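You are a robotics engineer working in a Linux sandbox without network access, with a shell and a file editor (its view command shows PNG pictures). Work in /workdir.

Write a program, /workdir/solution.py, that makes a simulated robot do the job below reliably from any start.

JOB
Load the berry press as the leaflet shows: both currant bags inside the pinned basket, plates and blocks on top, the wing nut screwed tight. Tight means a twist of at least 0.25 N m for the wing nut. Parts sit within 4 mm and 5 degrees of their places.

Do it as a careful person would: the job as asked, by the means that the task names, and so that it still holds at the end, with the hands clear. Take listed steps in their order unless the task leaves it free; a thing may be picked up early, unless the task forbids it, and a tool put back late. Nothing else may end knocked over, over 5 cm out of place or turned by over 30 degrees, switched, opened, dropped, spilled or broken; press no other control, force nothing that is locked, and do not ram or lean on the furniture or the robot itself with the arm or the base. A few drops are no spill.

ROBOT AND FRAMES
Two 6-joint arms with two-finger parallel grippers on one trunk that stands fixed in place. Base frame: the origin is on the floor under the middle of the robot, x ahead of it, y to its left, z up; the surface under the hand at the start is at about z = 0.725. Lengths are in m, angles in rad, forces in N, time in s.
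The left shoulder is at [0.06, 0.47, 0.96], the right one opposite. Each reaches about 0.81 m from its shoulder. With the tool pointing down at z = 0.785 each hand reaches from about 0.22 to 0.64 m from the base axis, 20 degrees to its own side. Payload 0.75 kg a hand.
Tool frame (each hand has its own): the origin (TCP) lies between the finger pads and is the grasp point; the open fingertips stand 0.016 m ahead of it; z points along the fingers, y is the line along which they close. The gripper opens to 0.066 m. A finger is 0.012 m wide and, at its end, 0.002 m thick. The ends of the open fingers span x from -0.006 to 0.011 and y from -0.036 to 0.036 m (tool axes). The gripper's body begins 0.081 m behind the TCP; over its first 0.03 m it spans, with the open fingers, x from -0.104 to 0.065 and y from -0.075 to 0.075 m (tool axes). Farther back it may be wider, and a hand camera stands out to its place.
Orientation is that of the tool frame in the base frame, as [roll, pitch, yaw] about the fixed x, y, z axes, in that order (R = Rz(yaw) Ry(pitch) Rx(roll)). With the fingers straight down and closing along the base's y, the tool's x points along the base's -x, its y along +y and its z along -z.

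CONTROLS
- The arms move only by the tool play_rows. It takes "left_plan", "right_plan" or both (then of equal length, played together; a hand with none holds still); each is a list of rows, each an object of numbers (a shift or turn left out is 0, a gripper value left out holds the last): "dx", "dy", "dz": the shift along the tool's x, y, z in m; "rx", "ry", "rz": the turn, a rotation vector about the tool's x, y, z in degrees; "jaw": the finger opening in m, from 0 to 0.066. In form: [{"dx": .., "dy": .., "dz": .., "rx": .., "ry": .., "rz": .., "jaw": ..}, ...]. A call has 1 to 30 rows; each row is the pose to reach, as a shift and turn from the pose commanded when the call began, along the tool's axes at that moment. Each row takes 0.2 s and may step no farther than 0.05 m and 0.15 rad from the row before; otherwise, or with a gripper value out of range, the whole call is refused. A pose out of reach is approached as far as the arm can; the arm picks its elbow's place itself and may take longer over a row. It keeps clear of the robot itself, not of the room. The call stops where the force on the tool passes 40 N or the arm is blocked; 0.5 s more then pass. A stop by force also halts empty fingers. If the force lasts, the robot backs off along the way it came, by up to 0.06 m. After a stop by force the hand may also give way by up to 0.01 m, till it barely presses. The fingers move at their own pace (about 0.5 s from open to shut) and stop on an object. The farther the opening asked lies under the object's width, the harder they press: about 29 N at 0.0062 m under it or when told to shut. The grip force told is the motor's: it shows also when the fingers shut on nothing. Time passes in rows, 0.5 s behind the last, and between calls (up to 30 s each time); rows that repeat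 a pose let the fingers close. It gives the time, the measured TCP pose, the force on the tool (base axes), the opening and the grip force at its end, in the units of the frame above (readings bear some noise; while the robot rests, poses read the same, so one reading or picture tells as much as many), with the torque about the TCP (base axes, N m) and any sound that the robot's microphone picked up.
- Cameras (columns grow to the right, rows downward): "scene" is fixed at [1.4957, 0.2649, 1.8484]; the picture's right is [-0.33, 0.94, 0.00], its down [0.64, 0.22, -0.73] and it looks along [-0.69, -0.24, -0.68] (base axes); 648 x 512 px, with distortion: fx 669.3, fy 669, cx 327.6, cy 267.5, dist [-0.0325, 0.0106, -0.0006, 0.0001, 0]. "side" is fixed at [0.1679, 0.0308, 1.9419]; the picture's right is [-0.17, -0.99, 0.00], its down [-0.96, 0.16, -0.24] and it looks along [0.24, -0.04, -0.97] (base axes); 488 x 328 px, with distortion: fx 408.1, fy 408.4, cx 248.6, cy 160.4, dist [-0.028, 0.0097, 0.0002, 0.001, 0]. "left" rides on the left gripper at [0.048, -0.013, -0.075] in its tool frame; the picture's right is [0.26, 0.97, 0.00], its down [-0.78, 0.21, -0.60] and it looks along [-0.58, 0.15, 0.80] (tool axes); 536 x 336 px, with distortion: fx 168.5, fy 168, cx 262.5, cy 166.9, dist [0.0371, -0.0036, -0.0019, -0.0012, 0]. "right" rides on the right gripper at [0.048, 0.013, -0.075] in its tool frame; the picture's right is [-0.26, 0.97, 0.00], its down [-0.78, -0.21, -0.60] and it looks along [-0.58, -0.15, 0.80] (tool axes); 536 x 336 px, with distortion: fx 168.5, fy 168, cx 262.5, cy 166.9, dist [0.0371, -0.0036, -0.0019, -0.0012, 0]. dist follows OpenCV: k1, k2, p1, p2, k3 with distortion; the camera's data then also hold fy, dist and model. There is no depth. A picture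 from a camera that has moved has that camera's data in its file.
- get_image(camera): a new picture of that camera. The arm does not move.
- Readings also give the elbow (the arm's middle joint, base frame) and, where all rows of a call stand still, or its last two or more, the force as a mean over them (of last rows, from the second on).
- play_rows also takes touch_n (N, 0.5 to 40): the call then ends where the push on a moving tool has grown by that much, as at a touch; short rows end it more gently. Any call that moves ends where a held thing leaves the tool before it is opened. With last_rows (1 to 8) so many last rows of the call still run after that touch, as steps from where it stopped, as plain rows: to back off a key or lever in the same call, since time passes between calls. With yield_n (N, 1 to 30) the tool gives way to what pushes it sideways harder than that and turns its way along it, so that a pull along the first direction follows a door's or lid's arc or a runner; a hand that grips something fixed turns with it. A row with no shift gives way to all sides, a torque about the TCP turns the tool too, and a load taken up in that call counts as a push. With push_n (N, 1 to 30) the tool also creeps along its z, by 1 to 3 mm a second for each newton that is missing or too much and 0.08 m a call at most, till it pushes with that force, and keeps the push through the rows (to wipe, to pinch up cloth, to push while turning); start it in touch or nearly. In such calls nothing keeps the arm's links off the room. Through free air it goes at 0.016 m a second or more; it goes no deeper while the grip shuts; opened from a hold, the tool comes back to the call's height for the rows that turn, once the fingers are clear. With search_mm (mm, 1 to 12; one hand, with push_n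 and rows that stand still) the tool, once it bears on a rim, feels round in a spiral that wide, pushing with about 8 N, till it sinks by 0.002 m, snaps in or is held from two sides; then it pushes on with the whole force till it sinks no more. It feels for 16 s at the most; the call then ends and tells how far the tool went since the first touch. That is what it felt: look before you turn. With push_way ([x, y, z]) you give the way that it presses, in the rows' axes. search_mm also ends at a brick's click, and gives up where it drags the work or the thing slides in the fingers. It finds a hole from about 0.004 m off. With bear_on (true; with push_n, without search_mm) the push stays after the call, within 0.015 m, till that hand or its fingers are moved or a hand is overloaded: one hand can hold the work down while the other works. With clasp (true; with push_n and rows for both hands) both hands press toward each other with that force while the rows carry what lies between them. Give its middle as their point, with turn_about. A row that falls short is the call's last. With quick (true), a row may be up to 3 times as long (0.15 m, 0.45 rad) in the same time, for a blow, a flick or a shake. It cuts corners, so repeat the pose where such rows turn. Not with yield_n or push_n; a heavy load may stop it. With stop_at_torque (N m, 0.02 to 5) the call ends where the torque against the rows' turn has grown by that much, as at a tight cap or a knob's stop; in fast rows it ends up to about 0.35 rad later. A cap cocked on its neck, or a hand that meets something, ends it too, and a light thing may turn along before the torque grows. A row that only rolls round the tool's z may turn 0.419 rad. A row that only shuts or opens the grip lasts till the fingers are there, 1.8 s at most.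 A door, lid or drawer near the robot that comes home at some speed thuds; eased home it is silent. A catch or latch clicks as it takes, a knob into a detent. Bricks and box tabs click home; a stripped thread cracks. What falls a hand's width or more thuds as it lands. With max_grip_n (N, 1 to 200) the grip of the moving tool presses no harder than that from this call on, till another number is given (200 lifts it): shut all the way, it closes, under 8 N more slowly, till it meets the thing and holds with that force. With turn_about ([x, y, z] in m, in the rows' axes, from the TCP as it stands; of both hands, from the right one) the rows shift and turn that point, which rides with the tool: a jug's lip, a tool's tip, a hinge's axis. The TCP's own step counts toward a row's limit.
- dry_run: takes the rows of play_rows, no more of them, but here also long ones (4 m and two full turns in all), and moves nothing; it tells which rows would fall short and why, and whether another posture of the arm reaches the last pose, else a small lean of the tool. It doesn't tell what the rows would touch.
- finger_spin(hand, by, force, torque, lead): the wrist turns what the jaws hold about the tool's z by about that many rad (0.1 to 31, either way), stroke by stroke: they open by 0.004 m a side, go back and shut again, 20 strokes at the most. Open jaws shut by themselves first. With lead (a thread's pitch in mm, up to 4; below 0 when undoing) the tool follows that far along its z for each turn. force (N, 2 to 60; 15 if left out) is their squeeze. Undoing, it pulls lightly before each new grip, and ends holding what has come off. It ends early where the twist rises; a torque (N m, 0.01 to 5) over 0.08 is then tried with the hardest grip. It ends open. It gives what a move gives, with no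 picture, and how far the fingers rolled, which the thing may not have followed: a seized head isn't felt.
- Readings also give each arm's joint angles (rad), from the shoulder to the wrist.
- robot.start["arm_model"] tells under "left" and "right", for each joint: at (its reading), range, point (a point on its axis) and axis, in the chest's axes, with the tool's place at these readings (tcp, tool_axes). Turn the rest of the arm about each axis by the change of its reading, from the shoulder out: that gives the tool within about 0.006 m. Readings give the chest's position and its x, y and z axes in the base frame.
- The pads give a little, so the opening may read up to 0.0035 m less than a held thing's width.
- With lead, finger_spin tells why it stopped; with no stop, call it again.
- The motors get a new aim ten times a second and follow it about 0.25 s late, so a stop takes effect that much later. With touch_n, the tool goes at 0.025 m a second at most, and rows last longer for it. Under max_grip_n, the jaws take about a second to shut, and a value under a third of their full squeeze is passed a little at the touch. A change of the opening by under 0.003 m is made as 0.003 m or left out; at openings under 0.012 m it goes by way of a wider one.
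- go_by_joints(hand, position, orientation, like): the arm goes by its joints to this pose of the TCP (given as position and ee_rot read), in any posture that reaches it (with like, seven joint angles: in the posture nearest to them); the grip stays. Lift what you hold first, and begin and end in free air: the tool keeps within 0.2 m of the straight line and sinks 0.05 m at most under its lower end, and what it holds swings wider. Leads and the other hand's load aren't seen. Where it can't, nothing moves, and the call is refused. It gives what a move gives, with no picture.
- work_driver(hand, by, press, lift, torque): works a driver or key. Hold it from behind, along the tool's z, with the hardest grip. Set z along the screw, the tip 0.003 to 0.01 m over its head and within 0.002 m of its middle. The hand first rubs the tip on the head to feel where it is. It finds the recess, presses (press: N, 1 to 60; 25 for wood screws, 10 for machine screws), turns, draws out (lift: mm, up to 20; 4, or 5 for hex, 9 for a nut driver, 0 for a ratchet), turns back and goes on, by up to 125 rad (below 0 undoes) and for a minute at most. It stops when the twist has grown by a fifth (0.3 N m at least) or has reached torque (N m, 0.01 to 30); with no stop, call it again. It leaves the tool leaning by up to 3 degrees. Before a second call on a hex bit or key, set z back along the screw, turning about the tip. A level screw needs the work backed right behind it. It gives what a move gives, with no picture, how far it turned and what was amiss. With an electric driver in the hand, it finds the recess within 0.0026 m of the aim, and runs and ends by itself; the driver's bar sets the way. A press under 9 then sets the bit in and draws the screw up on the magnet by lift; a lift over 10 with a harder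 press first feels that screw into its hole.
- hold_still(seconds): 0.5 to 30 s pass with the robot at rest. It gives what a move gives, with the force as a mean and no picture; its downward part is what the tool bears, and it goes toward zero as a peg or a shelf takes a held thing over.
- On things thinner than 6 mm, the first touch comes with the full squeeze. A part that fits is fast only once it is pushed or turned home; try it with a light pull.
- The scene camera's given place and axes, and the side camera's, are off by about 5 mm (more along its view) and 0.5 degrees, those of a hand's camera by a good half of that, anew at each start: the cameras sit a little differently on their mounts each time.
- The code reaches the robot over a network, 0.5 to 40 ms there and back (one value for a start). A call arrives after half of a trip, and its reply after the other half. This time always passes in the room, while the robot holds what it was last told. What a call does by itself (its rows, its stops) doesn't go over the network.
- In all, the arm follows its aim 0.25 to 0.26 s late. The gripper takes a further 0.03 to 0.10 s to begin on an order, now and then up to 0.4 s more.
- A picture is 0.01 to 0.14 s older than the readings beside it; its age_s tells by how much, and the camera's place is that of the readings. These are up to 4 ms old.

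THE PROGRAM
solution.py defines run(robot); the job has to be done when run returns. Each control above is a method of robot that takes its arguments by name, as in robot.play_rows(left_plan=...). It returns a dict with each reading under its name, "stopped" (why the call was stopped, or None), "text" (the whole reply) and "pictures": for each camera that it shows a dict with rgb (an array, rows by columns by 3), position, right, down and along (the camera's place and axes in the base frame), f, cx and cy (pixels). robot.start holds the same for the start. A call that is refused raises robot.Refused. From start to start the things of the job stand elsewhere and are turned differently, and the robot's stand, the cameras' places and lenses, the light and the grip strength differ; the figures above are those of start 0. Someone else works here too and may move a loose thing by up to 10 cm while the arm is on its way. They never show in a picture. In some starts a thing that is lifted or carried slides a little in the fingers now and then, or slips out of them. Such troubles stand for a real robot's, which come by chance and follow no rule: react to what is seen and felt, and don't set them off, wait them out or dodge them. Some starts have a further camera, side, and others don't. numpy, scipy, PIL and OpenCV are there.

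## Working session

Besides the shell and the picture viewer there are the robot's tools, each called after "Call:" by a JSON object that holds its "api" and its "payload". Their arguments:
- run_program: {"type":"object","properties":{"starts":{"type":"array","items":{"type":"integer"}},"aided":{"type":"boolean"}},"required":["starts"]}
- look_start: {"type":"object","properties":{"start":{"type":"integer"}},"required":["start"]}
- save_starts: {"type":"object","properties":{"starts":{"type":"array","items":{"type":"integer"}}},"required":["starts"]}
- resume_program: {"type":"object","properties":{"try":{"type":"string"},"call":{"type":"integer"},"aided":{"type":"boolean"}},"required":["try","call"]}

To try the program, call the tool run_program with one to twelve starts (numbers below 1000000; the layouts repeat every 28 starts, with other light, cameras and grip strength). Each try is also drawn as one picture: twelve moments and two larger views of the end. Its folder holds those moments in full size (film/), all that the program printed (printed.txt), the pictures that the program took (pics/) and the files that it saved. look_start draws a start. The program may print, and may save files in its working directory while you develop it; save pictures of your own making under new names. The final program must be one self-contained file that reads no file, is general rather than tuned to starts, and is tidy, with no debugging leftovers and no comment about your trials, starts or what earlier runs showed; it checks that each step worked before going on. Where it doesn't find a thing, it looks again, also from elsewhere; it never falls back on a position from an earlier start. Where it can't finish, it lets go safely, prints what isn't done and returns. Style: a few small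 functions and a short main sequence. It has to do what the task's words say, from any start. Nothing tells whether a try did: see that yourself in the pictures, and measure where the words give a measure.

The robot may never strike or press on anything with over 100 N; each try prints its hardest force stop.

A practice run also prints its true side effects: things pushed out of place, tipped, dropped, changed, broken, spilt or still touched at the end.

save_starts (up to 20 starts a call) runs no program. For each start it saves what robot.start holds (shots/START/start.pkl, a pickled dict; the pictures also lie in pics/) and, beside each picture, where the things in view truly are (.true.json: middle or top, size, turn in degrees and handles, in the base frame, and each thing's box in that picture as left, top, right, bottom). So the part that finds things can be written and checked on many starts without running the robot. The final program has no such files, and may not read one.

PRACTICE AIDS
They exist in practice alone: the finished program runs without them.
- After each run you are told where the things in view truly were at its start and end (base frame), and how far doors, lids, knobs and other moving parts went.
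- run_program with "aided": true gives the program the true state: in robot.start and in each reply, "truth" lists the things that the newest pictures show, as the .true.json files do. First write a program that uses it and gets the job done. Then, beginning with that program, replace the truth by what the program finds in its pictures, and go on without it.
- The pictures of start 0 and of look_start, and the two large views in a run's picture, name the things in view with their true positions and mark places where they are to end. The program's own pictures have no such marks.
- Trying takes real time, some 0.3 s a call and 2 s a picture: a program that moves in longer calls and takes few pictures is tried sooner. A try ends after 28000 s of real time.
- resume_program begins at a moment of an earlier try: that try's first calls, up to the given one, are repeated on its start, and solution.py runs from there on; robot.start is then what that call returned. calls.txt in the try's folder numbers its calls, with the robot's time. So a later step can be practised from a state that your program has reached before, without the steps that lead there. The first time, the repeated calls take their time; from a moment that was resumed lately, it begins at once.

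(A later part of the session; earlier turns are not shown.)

View /workdir/v/a.png

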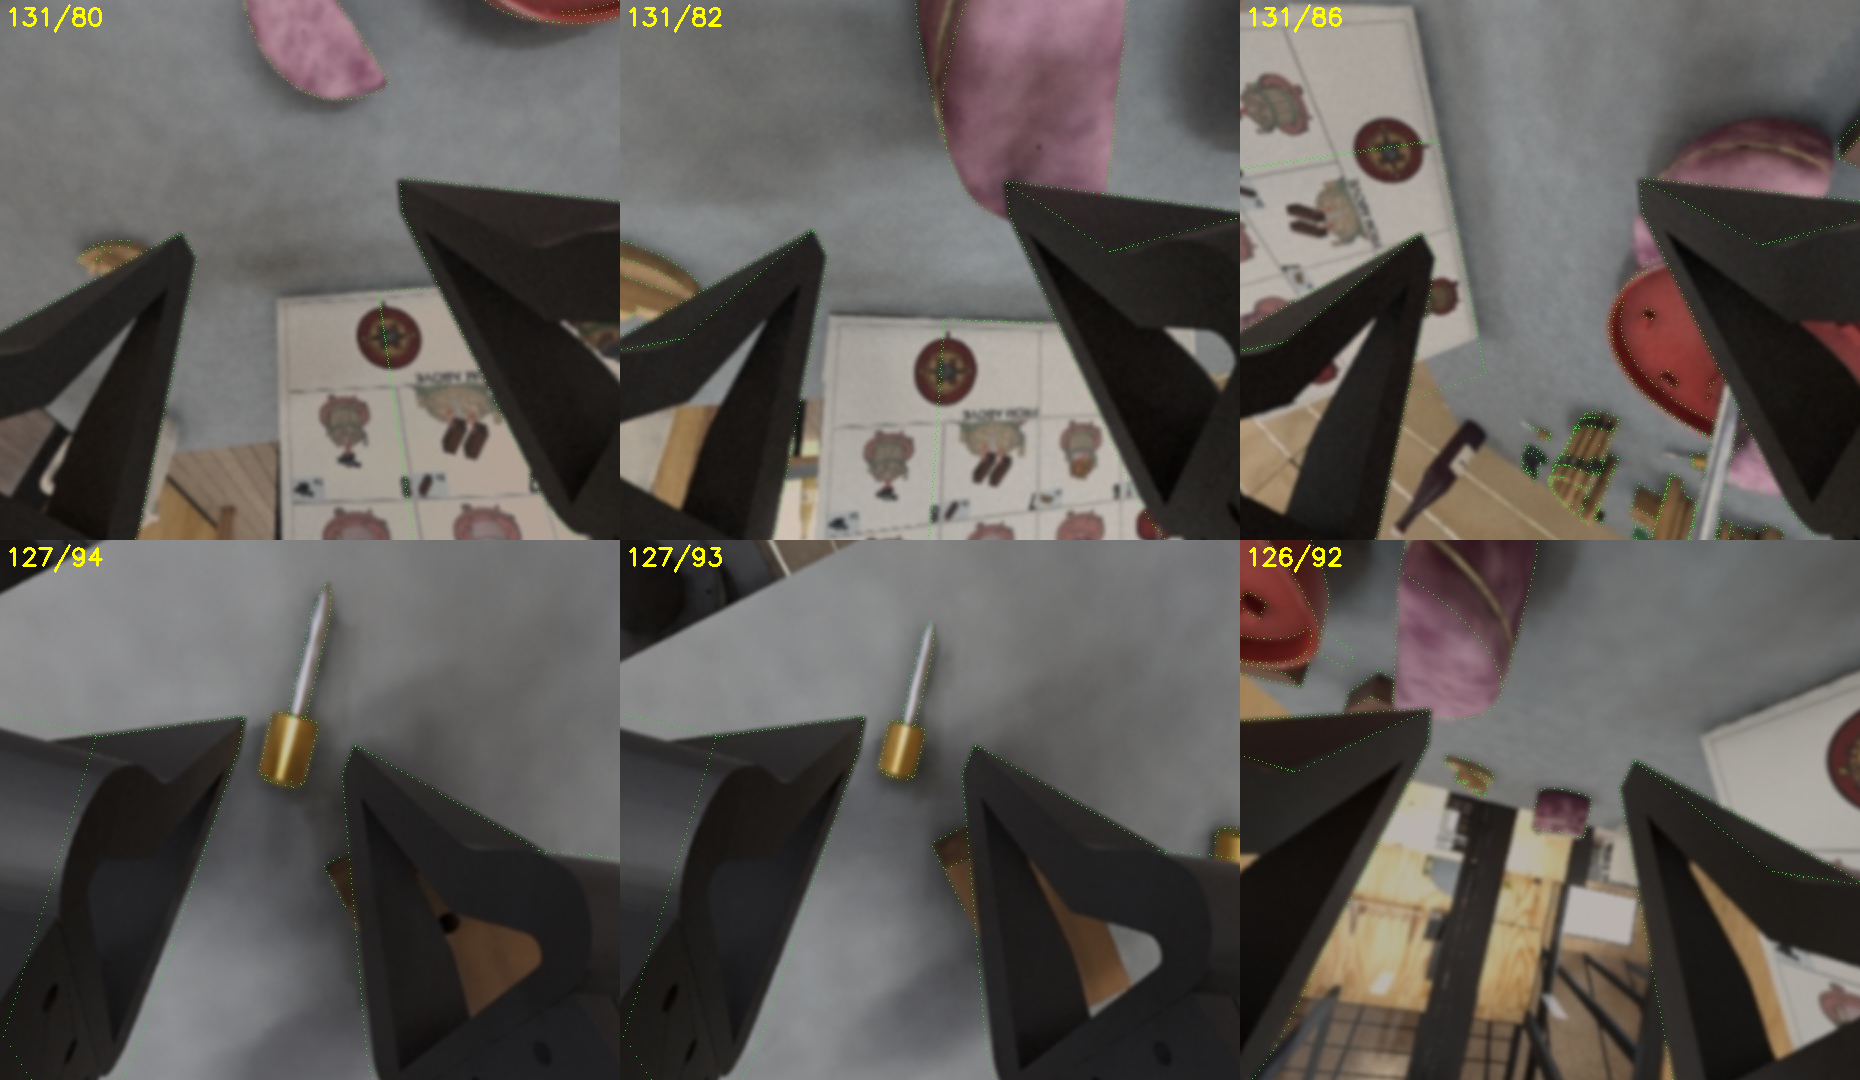

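```bash
cd /workdir; ls; wc -l src/*; cat src/a_*.py src/b_*.py src/c_*.py
```

```text
__pycache__
dev
explib.py
lg
lg.py
mk.sh
mont.py
pics
py
runs
shots
solution.py
src
start0
top.py
tr.py
v
   83 src/a_geom.py
  123 src/b_shapes.py
  268 src/c_vision.py
  303 src/d_world.py
  168 src/e_arm.py
   89 src/f_plan.py
  124 src/g_grasp.py
  151 src/h_move.py
  247 src/i_job.py
   11 src/k_run.py
   19 src/t_ctl.py
   10 src/t_survey.py
   17 src/y_truth.py
   86 src/z_dbg.py
 1699 total
"""Loads the berry press: bags, basket halves, pins, plates, blocks, wing nut.

The hand cameras fit edge models of the parts, which also corrects the arms' readings.
Each part is then carried to its place under visual control, and checked there.
"""
from collections import namedtuple
from copy import copy
from functools import partial
from itertools import groupby, product
from operator import attrgetter

import cv2
import numpy as np
from numpy.linalg import inv, norm
from scipy.linalg import block_diag
from scipy.spatial import cKDTree
from scipy.spatial.transform import Rotation

TABLE = 0.725
MM = 0.001
DEG = np.pi / 180
DOWN = np.diag([-1.0, 1.0, -1.0, 1.0])
OPEN = 0.066
PAD = np.array([3.4, 0, 11]) * MM  # Where the fingers take hold, in the tool frame.


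class Trouble(Exception):
    """A step did not work out, and may be tried again."""


class Failure(Exception):
    """The job cannot be finished."""


# ---------------------------------------------------------------- poses

def pose(position=(0, 0, 0), rotation=None):
    T = np.eye(4)
    T[:3, 3] = position
    if rotation is not None:
        T[:3, :3] = rotation
    return T


def rot(vector):
    return cv2.Rodrigues(np.array(vector, float))[0]


def shift(x=0.0, y=0.0, z=0.0):
    return pose((x, y, z))


def turn(x=0.0, y=0.0, z=0.0):
    return pose(rotation=rot((x, y, z)))


def flat(x, y, yaw, z=TABLE):
    return shift(x, y, z) @ turn(z=yaw)


def heading(T):
    return np.arctan2(T[1, 0], T[0, 0])


def apply(T, points):
    return points @ np.swapaxes(T[..., :3, :3], -1, -2) + T[..., None, :3, 3]


def nudge(T, step):
    """Shifts poses by step[:3] and turns them about their origin by step[3:], in base axes."""
    T = T.copy()
    T[..., :3, :3] = rot(step[3:]) @ T[..., :3, :3]
    T[..., :3, 3] += step[:3]
    return T


def gap(A, B):
    """The nudge that takes B to A."""
    return np.r_[A[:3, 3] - B[:3, 3], Rotation.from_matrix(A[:3, :3] @ B[:3, :3].T).as_rotvec()]


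def spread(length, angle):
    return np.r_[np.broadcast_to(length, 3) * MM, np.broadcast_to(angle, 3) * DEG]


# ---------------------------------------------------------------- shapes (mm, as lists of quads)

# Colours of faces that look up, with the table as 1.
COLOURS = dict(table=(1, 1, 1), red=(1.25, .52, .5), steel=(1.4, 1.35, 1.35), wood=(1.5, 1.17, .8),
               dark=(.9, .66, .55), oak=(1.27, .94, .65), brass=(1.5, 1.12, .55), black=(.5, .48, .49),
               green=(.72, 1.15, .8), bag=(1.4, .98, 1.12), paper=(1.65, 1.6, 1.55), finger=(.4, .38, .36),
               hole=(.1, .1, .1))
MATERIALS = list(COLOURS)


def loft(rings, closed=True):
    rings = np.array(rings, float)
    ahead = np.roll(rings, -1, 1)
    quads = np.stack([rings[:-1], ahead[:-1], ahead[1:], rings[1:]], 2)
    return (quads if closed else quads[:, :-1]).reshape(-1, 4, 3)


def lathe(profile, count=16, arc=None):
    a = np.linspace(*arc, count) if arc else np.linspace(0, 2 * np.pi, count, endpoint=False)
    return loft([np.c_[r * np.cos(a), r * np.sin(a), z + 0 * a] for r, z in profile], not arc)


def tube(inner, outer, bottom, top, *rest):
    return lathe([(inner, bottom), (outer, bottom), (outer, top), (inner, top), (inner, bottom)], *rest)


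def segment(radius, chord, levels):
    """A D-shaped prism; levels are (scale, height) pairs."""
    edge = np.arcsin(chord / radius)
    a = np.linspace(edge, np.pi - edge, 25)
    outline = radius * np.c_[np.cos(a), np.sin(a)]
    middle = outline.mean(0)
    levels = [(0, levels[0][1]), *levels, (0, levels[-1][1])]
    return loft([np.c_[middle + (outline - middle) * scale, z + 0 * a] for scale, z in levels])


def box(x0, x1, y0, y1, z0, z1):
    low, high = [np.array([(x0, y0, z), (x1, y0, z), (x1, y1, z), (x0, y1, z)]) for z in (z0, z1)]
    return np.concatenate([loft([low, high]), [low[::-1], high]])


def around(quads, degrees):
    return np.concatenate([quads @ rot((0, 0, a * DEG)).T for a in degrees])


class Mesh:
    """Coloured quads, with their edges and a cloud of surface points."""

    def __init__(self, **parts):
        self.quads = np.concatenate([q for quads in parts.values() for q in quads]) * MM
        self.material = np.concatenate([[MATERIALS.index(m)] * len(q) for m in parts for q in parts[m]])
        q = self.quads
        normal = np.cross(q[:, 2] - q[:, 0], q[:, 3] - q[:, 1])
        self.normal = normal / (norm(normal, axis=1)[:, None] + 1e-15)
        corners, edges = np.round(q * 1e5 + .01).astype(int), {}
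        for face in np.flatnonzero(norm(normal, axis=1) > 1e-12):
            for k in range(4):
                a, b = sorted([tuple(corners[face, k]), tuple(corners[face, (k + 1) % 4])])
                if a != b:
                    edges.setdefault((self.material[face], a, b), [face, k, face])[2] = face
        face, k, other = np.array(list(edges.values())).T
        fold = np.where(face == other, 0, (self.normal[face] * self.normal[other]).sum(1))
        keep = fold < .9999
        self.faces, self.crease = np.c_[face, other][keep], fold[keep] < .8
        self.tails, self.heads = q[face, k][keep], q[face, (k + 1) % 4][keep]
        self.cloud, self.skin = self.cover(q), self.cover(q, 2 * MM)
        self.foot = self.cloud[self.cloud[:, 2] < 4 * MM]
        main = self.cover(q[self.material == self.material[0]])
        self.middle, self.bulk = main.mean(0), norm(main.std(0))
        self.radius = norm(self.cloud - self.middle, axis=1).max()

    @staticmethod
    def cover(quads, spacing=4 * MM):
        points = []
        for a, b, c, d in quads:
            s = np.linspace(0, 1, 2 + int(max(norm(b - a), norm(c - d)) / spacing))[:, None, None]
            t = np.linspace(0, 1, 2 + int(max(norm(d - a), norm(c - b)) / spacing))[:, None]
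            points.append(((a + (b - a) * s) * (1 - t) + (d + (c - d) * s) * t).reshape(-1, 3))
        points = np.concatenate(points)
        return points[np.unique(np.round(points / spacing), axis=0, return_index=True)[1]]


def basket_half(colour, eye):
    boards = [around(box(57, 63.2, -5.55, 5.55, 0, 100), np.linspace(13.9, 166.1, 11)),
              box(48.2, 64.9, 2, 6.2, 0, 99.9), box(-64.9, -48.2, 2, 6.2, 0, 99.9)]
    bands = [tube(63.7, 65.3, z, z + 13, 25, (.03, np.pi - .03)) for z in (12, eye)]
    eyes = around(tube(3.8, 8.5, eye + .3, eye + 12) + [77, 0, 0], (0, 180))
    return Mesh(wood=boards, **{colour: bands + [eyes]})


# Sections of a finger along the tool's z: z, x from, x to, thickness.
FINGER = np.array([(-68, -8, 24, 18.5), (-57.3, -18, 35.5, 18.5), (-53.2, -19.2, 32.4, 18.5),
                   (-39, -15.6, 20.5, 22.2), (-15, -9.6, 15.7, 12.1), (16, -1.7, 8.7, 1.2)])


def finger(side):
    rings = [[(a, .24 + (16 - z) * .043, z), (b, .24 + (16 - z) * .043, z), (b, .24 + t, z), (a, .24 + t, z)]
             for z, a, b, t in [*FINGER, (16, 3, 3, 0)]]
    return Mesh(finger=[(loft(rings) * [1, side, 1])[:, ::side]])


FINGERS = {side: finger(side) for side in (1, -1)}
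SHAPES = dict(
    press=Mesh(red=[lathe([(0, 28.3), (98.2, 28.3), (99.6, 47.8), (96.3, 47.8), (94, 33.6), (0, 33.6)], 60),
                    around(box(67.5, 75, -6.9, 6.9, 33.6, 42.7), range(30, 360, 60)),
                    box(-44.3, 44.3, -6.7, 6.7, 33.6, 41.6), box(-66.9, 66.9, -1.2, 1.2, 33.6, 40.1),
                    tube(0, 5.7, 97, 119) @ rot((np.pi / 2, 0, 0)).T + [0, 0, 33]],
               steel=[tube(0, 5.7, 33.6, 175)]),
    black=basket_half("black", 72),
    green=basket_half("green", 86),
    bag=Mesh(bag=[segment(54, 9, [(.92, 0), (.99, 7.7), (.968, 57.7), (.953, 65.9), (.948, 67.9)])]),
    plate=Mesh(wood=[segment(55.2, 7.3, [(1, 0), (1, 11.3)]), box(-37.8, 37.8, 22, 35.7, 11.3, 27.6),
                     *[box(a, b, 22, 35.7, 27.6, 33.4) for a, b in ((-37.8, -33.1), (-8.8, 8.8), (33.1, 37.8))]]),
    holder=Mesh(oak=[box(-45, 45, -25, 25, 0, 34)]),
    block=Mesh(dark=[box(-11, 11, -40, 40, 0, 23.8)]),
    nut=Mesh(black=[lathe([(0, 0), (27.1, 0), (27.1, 6.2), (16.8, 11), (14.8, 37.5), (13.4, 39.3), (6.2, 39.3)], 32),
                    around(box(13.4, 44.5, -4.1, 4.1, 21.3, 35.6), (0, 180))],
             hole=[lathe([(6.2, 39.3), (6.2, 5), (0, 5)])]),
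    pin=Mesh(brass=[lathe([(0, 40.3), (7.8, 40.3), (7.8, 60.2), (5.9, 62), (0, 62)])],
             steel=[lathe([(0, 0), (1, 0), (3, 8.9), (3, 40.3)], 12)]),
    leaflet=Mesh(paper=[box(-2, 2, -210, 210, 0, 325) @ rot((0, 35 * DEG, 0)).T]))


# ---------------------------------------------------------------- pictures

def tint(rgb):
    """Brightness and two colour axes, on which shade counts for little."""
    return np.log(np.asarray(rgb, "f4") + .08) @ np.float32([[.2, .9, .5], [.2, -.9, .5], [.2, 0, -1]])


def painted(colour, up):
    return tint(colour * (.62 + .38 * np.clip(up, -.4, 1))[..., None])


def pick(image, uv):
    """Interpolated pixel values at an array of picture positions."""
    where = uv.reshape(len(uv), -1, 2).astype("f4")
    return cv2.remap(image, where, None, cv2.INTER_LINEAR, borderMode=cv2.BORDER_REPLICATE).reshape(*uv.shape[:-1], -1)


def lookup(image, uv):
    """The pixel values nearest to a list of picture positions."""
    u, v = np.rint(uv).clip(0, np.array(image.shape[::-1]) - 1).astype(int).T
    return image[v, u]


def table_grid(cell, height=0.0):
    x, y = np.meshgrid(np.arange(.17, .88, cell), np.arange(-.66, .66, cell), indexing="ij")
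    return np.stack([x, y, 0 * x + TABLE + height], -1)


class View:
    """An undistorted picture, scaled to the table's grey. T is the camera's pose."""

    def __init__(self, picture, grey):
        self.K = np.array([[picture["f"], 0, picture["cx"]], [0, picture["fy"], picture["cy"]], [0, 0, 1]])
        axes = np.c_[picture["right"], picture["down"], picture["along"]]
        self.T = pose(picture["position"], Rotation.from_matrix(axes).as_matrix())
        rgb, inside = [cv2.undistort(image, self.K, np.array(picture["dist"]))
                       for image in (picture["rgb"], np.full(picture["rgb"].shape[:2], 255, "u1"))]
        self.valid = cv2.erode((inside > 254).astype("u1"), np.ones((5, 5)), borderValue=0) > 0
        uv = self.project(table_grid(.01)[8:42, 15:-15].reshape(-1, 3))
        uv = uv[((uv > 15) & (uv < [rgb.shape[1] - 15, .45 * rgb.shape[0]])).all(1)].astype(int)
        table = rgb[uv[:, 1], uv[:, 0]].astype("f4")
        table = table[(np.ptp(table, axis=1) < .2 * table.mean(1)) & (table.mean(1) > .4 * grey.mean())]
        self.grey = np.median(table, 0) if len(table) > 60 else grey
        self.rgb = cv2.GaussianBlur(rgb / self.grey, (0, 0), .7)
        self.tint = tint(self.rgb)
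        self.soft = cv2.GaussianBlur(self.tint, (0, 0), 2)

    def pixels(self, points):
        """Picture positions of points in the camera's frame."""
        return points[..., :2] / np.maximum(points[..., 2:], 1e-4) * self.K[[0, 1], [0, 1]] + self.K[:2, 2]

    def project(self, points):
        return self.pixels(apply(inv(self.T), points))

    def raster(self, quads):
        """For each pixel the nearest quad's number (from 1) and its inverse depth."""
        height, width = self.valid.shape
        uv = self.pixels(quads)
        normal = np.cross(quads[:, 2] - quads[:, 0], quads[:, 3] - quads[:, 1])
        offset = (normal * quads[:, 0]).sum(1)

        def spans(start, end, limit):
            start, end = np.ceil([start, end]).clip(0, limit).astype(int)
            count = np.maximum(end - start, 0)
            return count, np.arange(count.sum()) - np.repeat(np.cumsum(count) - count - start, count)

        facing = (offset < 0) & (quads[..., 2].min(1) > .004)
        count, y = spans(uv[..., 1].min(1), uv[..., 1].max(1) * facing, height)
        face = np.repeat(np.arange(len(quads)), count)
        a, b = uv[face], np.roll(uv[face], -1, 1)
        t = (y[:, None] - a[..., 1]) / (b[..., 1] - a[..., 1] + 1e-9)
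        cut, hit = a[..., 0] + t * (b[..., 0] - a[..., 0]), (t >= 0) & (t <= 1)
        count, x = spans(np.where(hit, cut, 1e9).min(1), np.where(hit, cut, -1).max(1), width)
        plane = normal[face] / offset[face, None] @ inv(self.K)
        near = np.repeat(plane[:, 0], count) * x + np.repeat(plane[:, 1] * y + plane[:, 2], count)
        buffer = np.zeros(height * width, np.int64)
        np.maximum.at(buffer, np.repeat(y * width, count) + x,
                      (near * 1e6).astype(np.int64) << 16 | np.repeat(face + 1, count))
        buffer = buffer.reshape(height, width)
        return buffer & 0xffff, (buffer >> 16).astype("f4") * 1e-6

    def relief(self):
        """Where the picture has edges, whatever their colour and contrast."""
        slope = norm([cv2.Sobel(self.tint, -1, *way) for way in ((1, 0), (0, 1))], axis=(0, 3))
        slope = (slope / (slope + .3)).astype("f4")
        return slope - cv2.GaussianBlur(slope, (0, 0), 2.5)

    def window(self, centre, radius):
        """The part of the view round a point of the room."""
        part = copy(self)
        size = int(radius * self.K[0, 0] * 1.5 / max(apply(inv(self.T), centre[None])[0, 2], .03)) + 12
        u, v = self.project(centre[None])[0].clip(0, self.valid.shape[::-1]).astype(int)
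        left, top = max(u - size, 0), max(v - size, 0)
        for layer in ("valid", "rgb", "tint", "soft"):
            setattr(part, layer, getattr(self, layer)[top:v + size, left:u + size].copy())
        part.valid[[0, -1]] = part.valid[:, [0, -1]] = False
        part.K = self.K - [[0, 0, left], [0, 0, top], [0, 0, 0]]
        return part


class Render:
    """What a view should show of bodies, given as (mesh, pose) pairs."""

    def __init__(self, view, bodies):
        self.view, self.bodies = view, bodies
        self.face, self.near = view.raster(np.concatenate([apply(inv(view.T) @ T, m.quads) for m, T in bodies]))
        self.material = material = np.concatenate([[0]] + [m.material for m, _ in bodies])
        up = np.concatenate([[1]] + [m.normal @ T[2, :3] for m, T in bodies])
        self.colour = painted(np.array(list(COLOURS.values()))[material], up)
        self.body = np.repeat(np.arange(-1, len(bodies)), [1] + [len(m.quads) for m, _ in bodies])
        fingers = (material == MATERIALS.index("finger"))[self.face].astype("u1")
        self.free = view.valid & (cv2.dilate(fingers, np.ones((9, 9))) == 0)
        self.far = cv2.erode(self.near, np.ones((3, 3)))

    def edges(self, index, spacing=4):
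        """Points on a body's visible edges, with their normals and the expected step in tint."""
        view, (mesh, T) = self.view, self.bodies[index]
        M = inv(view.T) @ T
        front = (((inv(M)[:3, 3] - mesh.quads[:, 0]) * mesh.normal).sum(1) > 0)[mesh.faces]
        a, b = apply(M, mesh.tails), apply(M, mesh.heads)
        shown = np.flatnonzero(((front[:, 0] != front[:, 1]) | mesh.crease & front[:, 0])
                               & (a[:, 2] > .01) & (b[:, 2] > .01))
        run = view.pixels(b[shown]) - view.pixels(a[shown])
        length = norm(run, axis=1).clip(1e-6, 600)
        ends = np.r_[0, np.cumsum(length)]
        along = np.arange(spacing / 2, ends[-1], spacing)
        k = np.searchsorted(ends, along) - 1
        t, edge = ((along - ends[k]) / length[k])[:, None], shown[k]
        points = mesh.tails[edge] + t * (mesh.heads - mesh.tails)[edge]
        local = apply(M, points)
        uv, normal = view.pixels(local), run[k][:, ::-1] * [1, -1] / norm(run[k], axis=1)[:, None].clip(1e-6)
        step = self.colour[lookup(self.face, uv + 1.3 * normal)] - self.colour[lookup(self.face, uv - 1.3 * normal)]
        free = view.valid if mesh in FINGERS.values() else self.free
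        ok = lookup(free, uv) & (lookup(self.far, uv) * (local[:, 2] - .0015) < 1) & (norm(step, axis=1) > .08)
        return Edges(view, points[ok], uv[ok], normal[ok], step[ok])

    def shown(self, index):
        """The share of a body that lies in the picture and is not hidden by others."""
        mesh, T = self.bodies[index]
        uv = self.view.project(apply(T, mesh.cloud[::3]))
        return (lookup(self.free, uv) & np.isin(self.body[lookup(self.face, uv)], (-1, index))).mean()

    def likeness(self, index):
        """How well the picture's colours agree with a body's, from 0 to 1."""
        mask = (self.body[self.face] == index) & self.free
        miss = self.view.tint[mask] - self.colour[self.face[mask]]
        return np.exp(-(miss ** 2).sum(1) / .12).sum() / (mask.sum() + 1)

    def gain(self, index):
        """How many pixels a body explains better than the bare table does."""
        mask = (self.body[self.face] == index) & self.free
        body, table = [np.exp(-((self.view.tint[mask] - colour) ** 2).sum(1) / .06).sum()
                       for colour in (self.colour[self.face[mask]], self.colour[0])]
        return body - table

    def search(self, indices, scatter, pivot, tries=400):
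        """The nudge of these bodies about a pivot that best lays their outlines on the picture's."""
        view, edges = self.view, [self.edges(k) for k in indices]
        if sum(len(e.uv) for e in edges) < LEAST_EDGES:
            return np.zeros(6)
        points = np.concatenate([apply(self.bodies[k][1], e.points) for k, e in zip(indices, edges)])
        uv, across = np.concatenate([e.uv for e in edges]), 3 * np.concatenate([e.normal for e in edges])
        drawn = cv2.GaussianBlur(self.colour[self.face], (0, 0), 2)
        step = pick(drawn, uv + across) - pick(drawn, uv - across)
        weight = (step ** 2).sum(1) + 1e-6
        random = np.random.default_rng(0)
        k = random.choice(len(points), min(tries // 3, 200), p=weight / weight.sum())
        points, across, step, weight = points[k] - pivot, across[k], step[k], weight[k]
        best, free = np.zeros((1, 6)), self.free.astype("f4")
        for scale in (1, .4, .2, .1):
            z = np.r_[best, best[random.integers(len(best), size=tries)] + scale * random.normal(size=(tries, 6))]
            turns = Rotation.from_rotvec(z[:, 3:] * scatter[3:]).as_matrix()
            uv = view.project(points @ turns.transpose(0, 2, 1) + (z[:, :3] * scatter[:3] + pivot)[:, None])
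            seen, found = pick(free, uv)[..., 0], pick(view.soft, uv + across) - pick(view.soft, uv - across)
            match = (2 * (found * step).sum(2) / ((found ** 2).sum(2) + weight)).clip(0) ** 2
            score = (match * seen + .15 * (1 - seen)).mean(1) - .002 * (z ** 2).sum(1)
            best = z[np.argsort(-score)[:int(2 + 25 * scale)]]
        return best[0] * scatter


class Edges:
    """Model edge points, and the edges of the picture that lie across them."""

    def __init__(self, view, points, uv, normal, step):
        self.view, self.points, self.uv, self.normal, self.step = view, points, uv, normal, step

    def scan(self, reach):
        offsets = np.arange(-reach - 2, reach + 3.)
        line = self.uv[:, None] + offsets[:, None] * self.normal[:, None]
        aside = 1.3 * self.normal[:, None, ::-1] * [1, -1]

        def slope(image):
            profile = (pick(image, line) + pick(image, line + aside) + pick(image, line - aside)) / 3
            return profile[:, 2:] - profile[:, :-2]

        size, g = norm(self.step, axis=1)[:, None], slope(self.view.tint)
        r = ((g * self.step[:, None]).sum(2) / size).clip(0) ** 2 / (norm(g, axis=2) + 1e-3)
        peak = r[:, 1:-1]
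        self.strength = ((peak >= r[:, :-2]) & (peak > r[:, 2:])) * peak ** 2 / (peak ** 2 + (.3 * size) ** 2 + .0009)
        g = slope(self.view.rgb)
        a, b, c = [(part * g[:, 1:-1]).sum(2) for part in (g[:, :-2], g[:, 1:-1], g[:, 2:])]
        self.offsets = offsets[2:-2] + (.5 * (c - a) / (2 * b - a - c).clip(1e-6)).clip(-1, 1)
        return self

    def pull(self, T, blur):
        """For the body at T: normal equations for nudging it onto the picture's edges, and the share that fits."""
        view, world = self.view, apply(T, self.points)
        local = apply(inv(view.T), world)
        now = ((view.pixels(local) - self.uv) * self.normal).sum(1)
        weights = self.strength * np.exp(-.5 * ((self.offsets - now[:, None]) / blur) ** 2)
        total = weights.sum(1)
        miss, trust = (weights * self.offsets).sum(1) / (total + 1e-9) - now, total / (total + .15)
        g = self.normal * view.K[[0, 1], [0, 1]] / local[:, 2:]
        g = np.c_[g, -(g * local[:, :2]).sum(1) / local[:, 2]] @ view.T[:3, :3].T
        J = np.c_[g, np.cross(world - T[:3, 3], g)]
        # Errors along one outline are alike, so many points tell little more than some dozens.
        weighted = J.T * trust / (blur ** 2 * (3 + trust.sum() / 25))
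        return weighted @ J, weighted @ miss, trust.mean()


# Rounds of edge fitting: how many pixels to scan, and the blurs to use in turn.
ROUNDS = ((8, (4, 4, 3, 2, 2)), (5, (2, 2, 1.5, 1.5)), (3, (1.2, 1.2, 1, 1)))
LEAST_EDGES = 12


def lever(point, pivot):
    """Turns a nudge about a pivot into the same nudge about another point."""
    A = np.eye(6)
    A[:3, 3:] = np.cross(point - pivot, np.eye(3))
    return A


def fit(view, mesh, start, scatter, others):
    """Fits one body among others to the view. Gives its pose and how good the fit is."""
    T, prior, share = start, np.diag(1 / scatter ** 2), 0
    for reach, blurs in ROUNDS:
        render = Render(view, [(mesh, T)] + others)
        edges = render.edges(0, 3)
        if len(edges.uv) < LEAST_EDGES:
            return T, 0
        edges.scan(reach)
        for blur in blurs:
            H, b, share = edges.pull(T, blur)
            T = nudge(T, np.linalg.solve(H + prior, b - prior @ gap(T, start)))
    return T, share * render.likeness(0) ** .5


def finger_bodies(tool, width):
    return [(mesh, tool @ shift(y=side * width / 2)) for side, mesh in FINGERS.items()]


def camera_mount(view, read, width):
    """The camera's pose in the tool frame, from the fingers' outlines."""
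    view.T = given = inv(read) @ view.T
    bodies, prior = finger_bodies(np.eye(4), width), np.diag(1 / spread(2.5, .25) ** 2)
    for reach, blurs in ((14, (7, 7, 5, 5, 3.5, 3.5)), *ROUNDS):
        render = Render(view, bodies)
        edges = [render.edges(k).scan(reach) for k in (0, 1)]
        for blur in blurs:
            H, b = prior, -prior @ gap(view.T, given)
            for edge, (_, T) in zip(edges, bodies):
                A = -lever(T[:3, 3], view.T[:3, 3])
                part = edge.pull(T, blur)
                H, b = H + A.T @ part[0] @ A, b + A.T @ part[1]
            view.T = nudge(view.T, np.linalg.solve(H, b))
    return view.T
```

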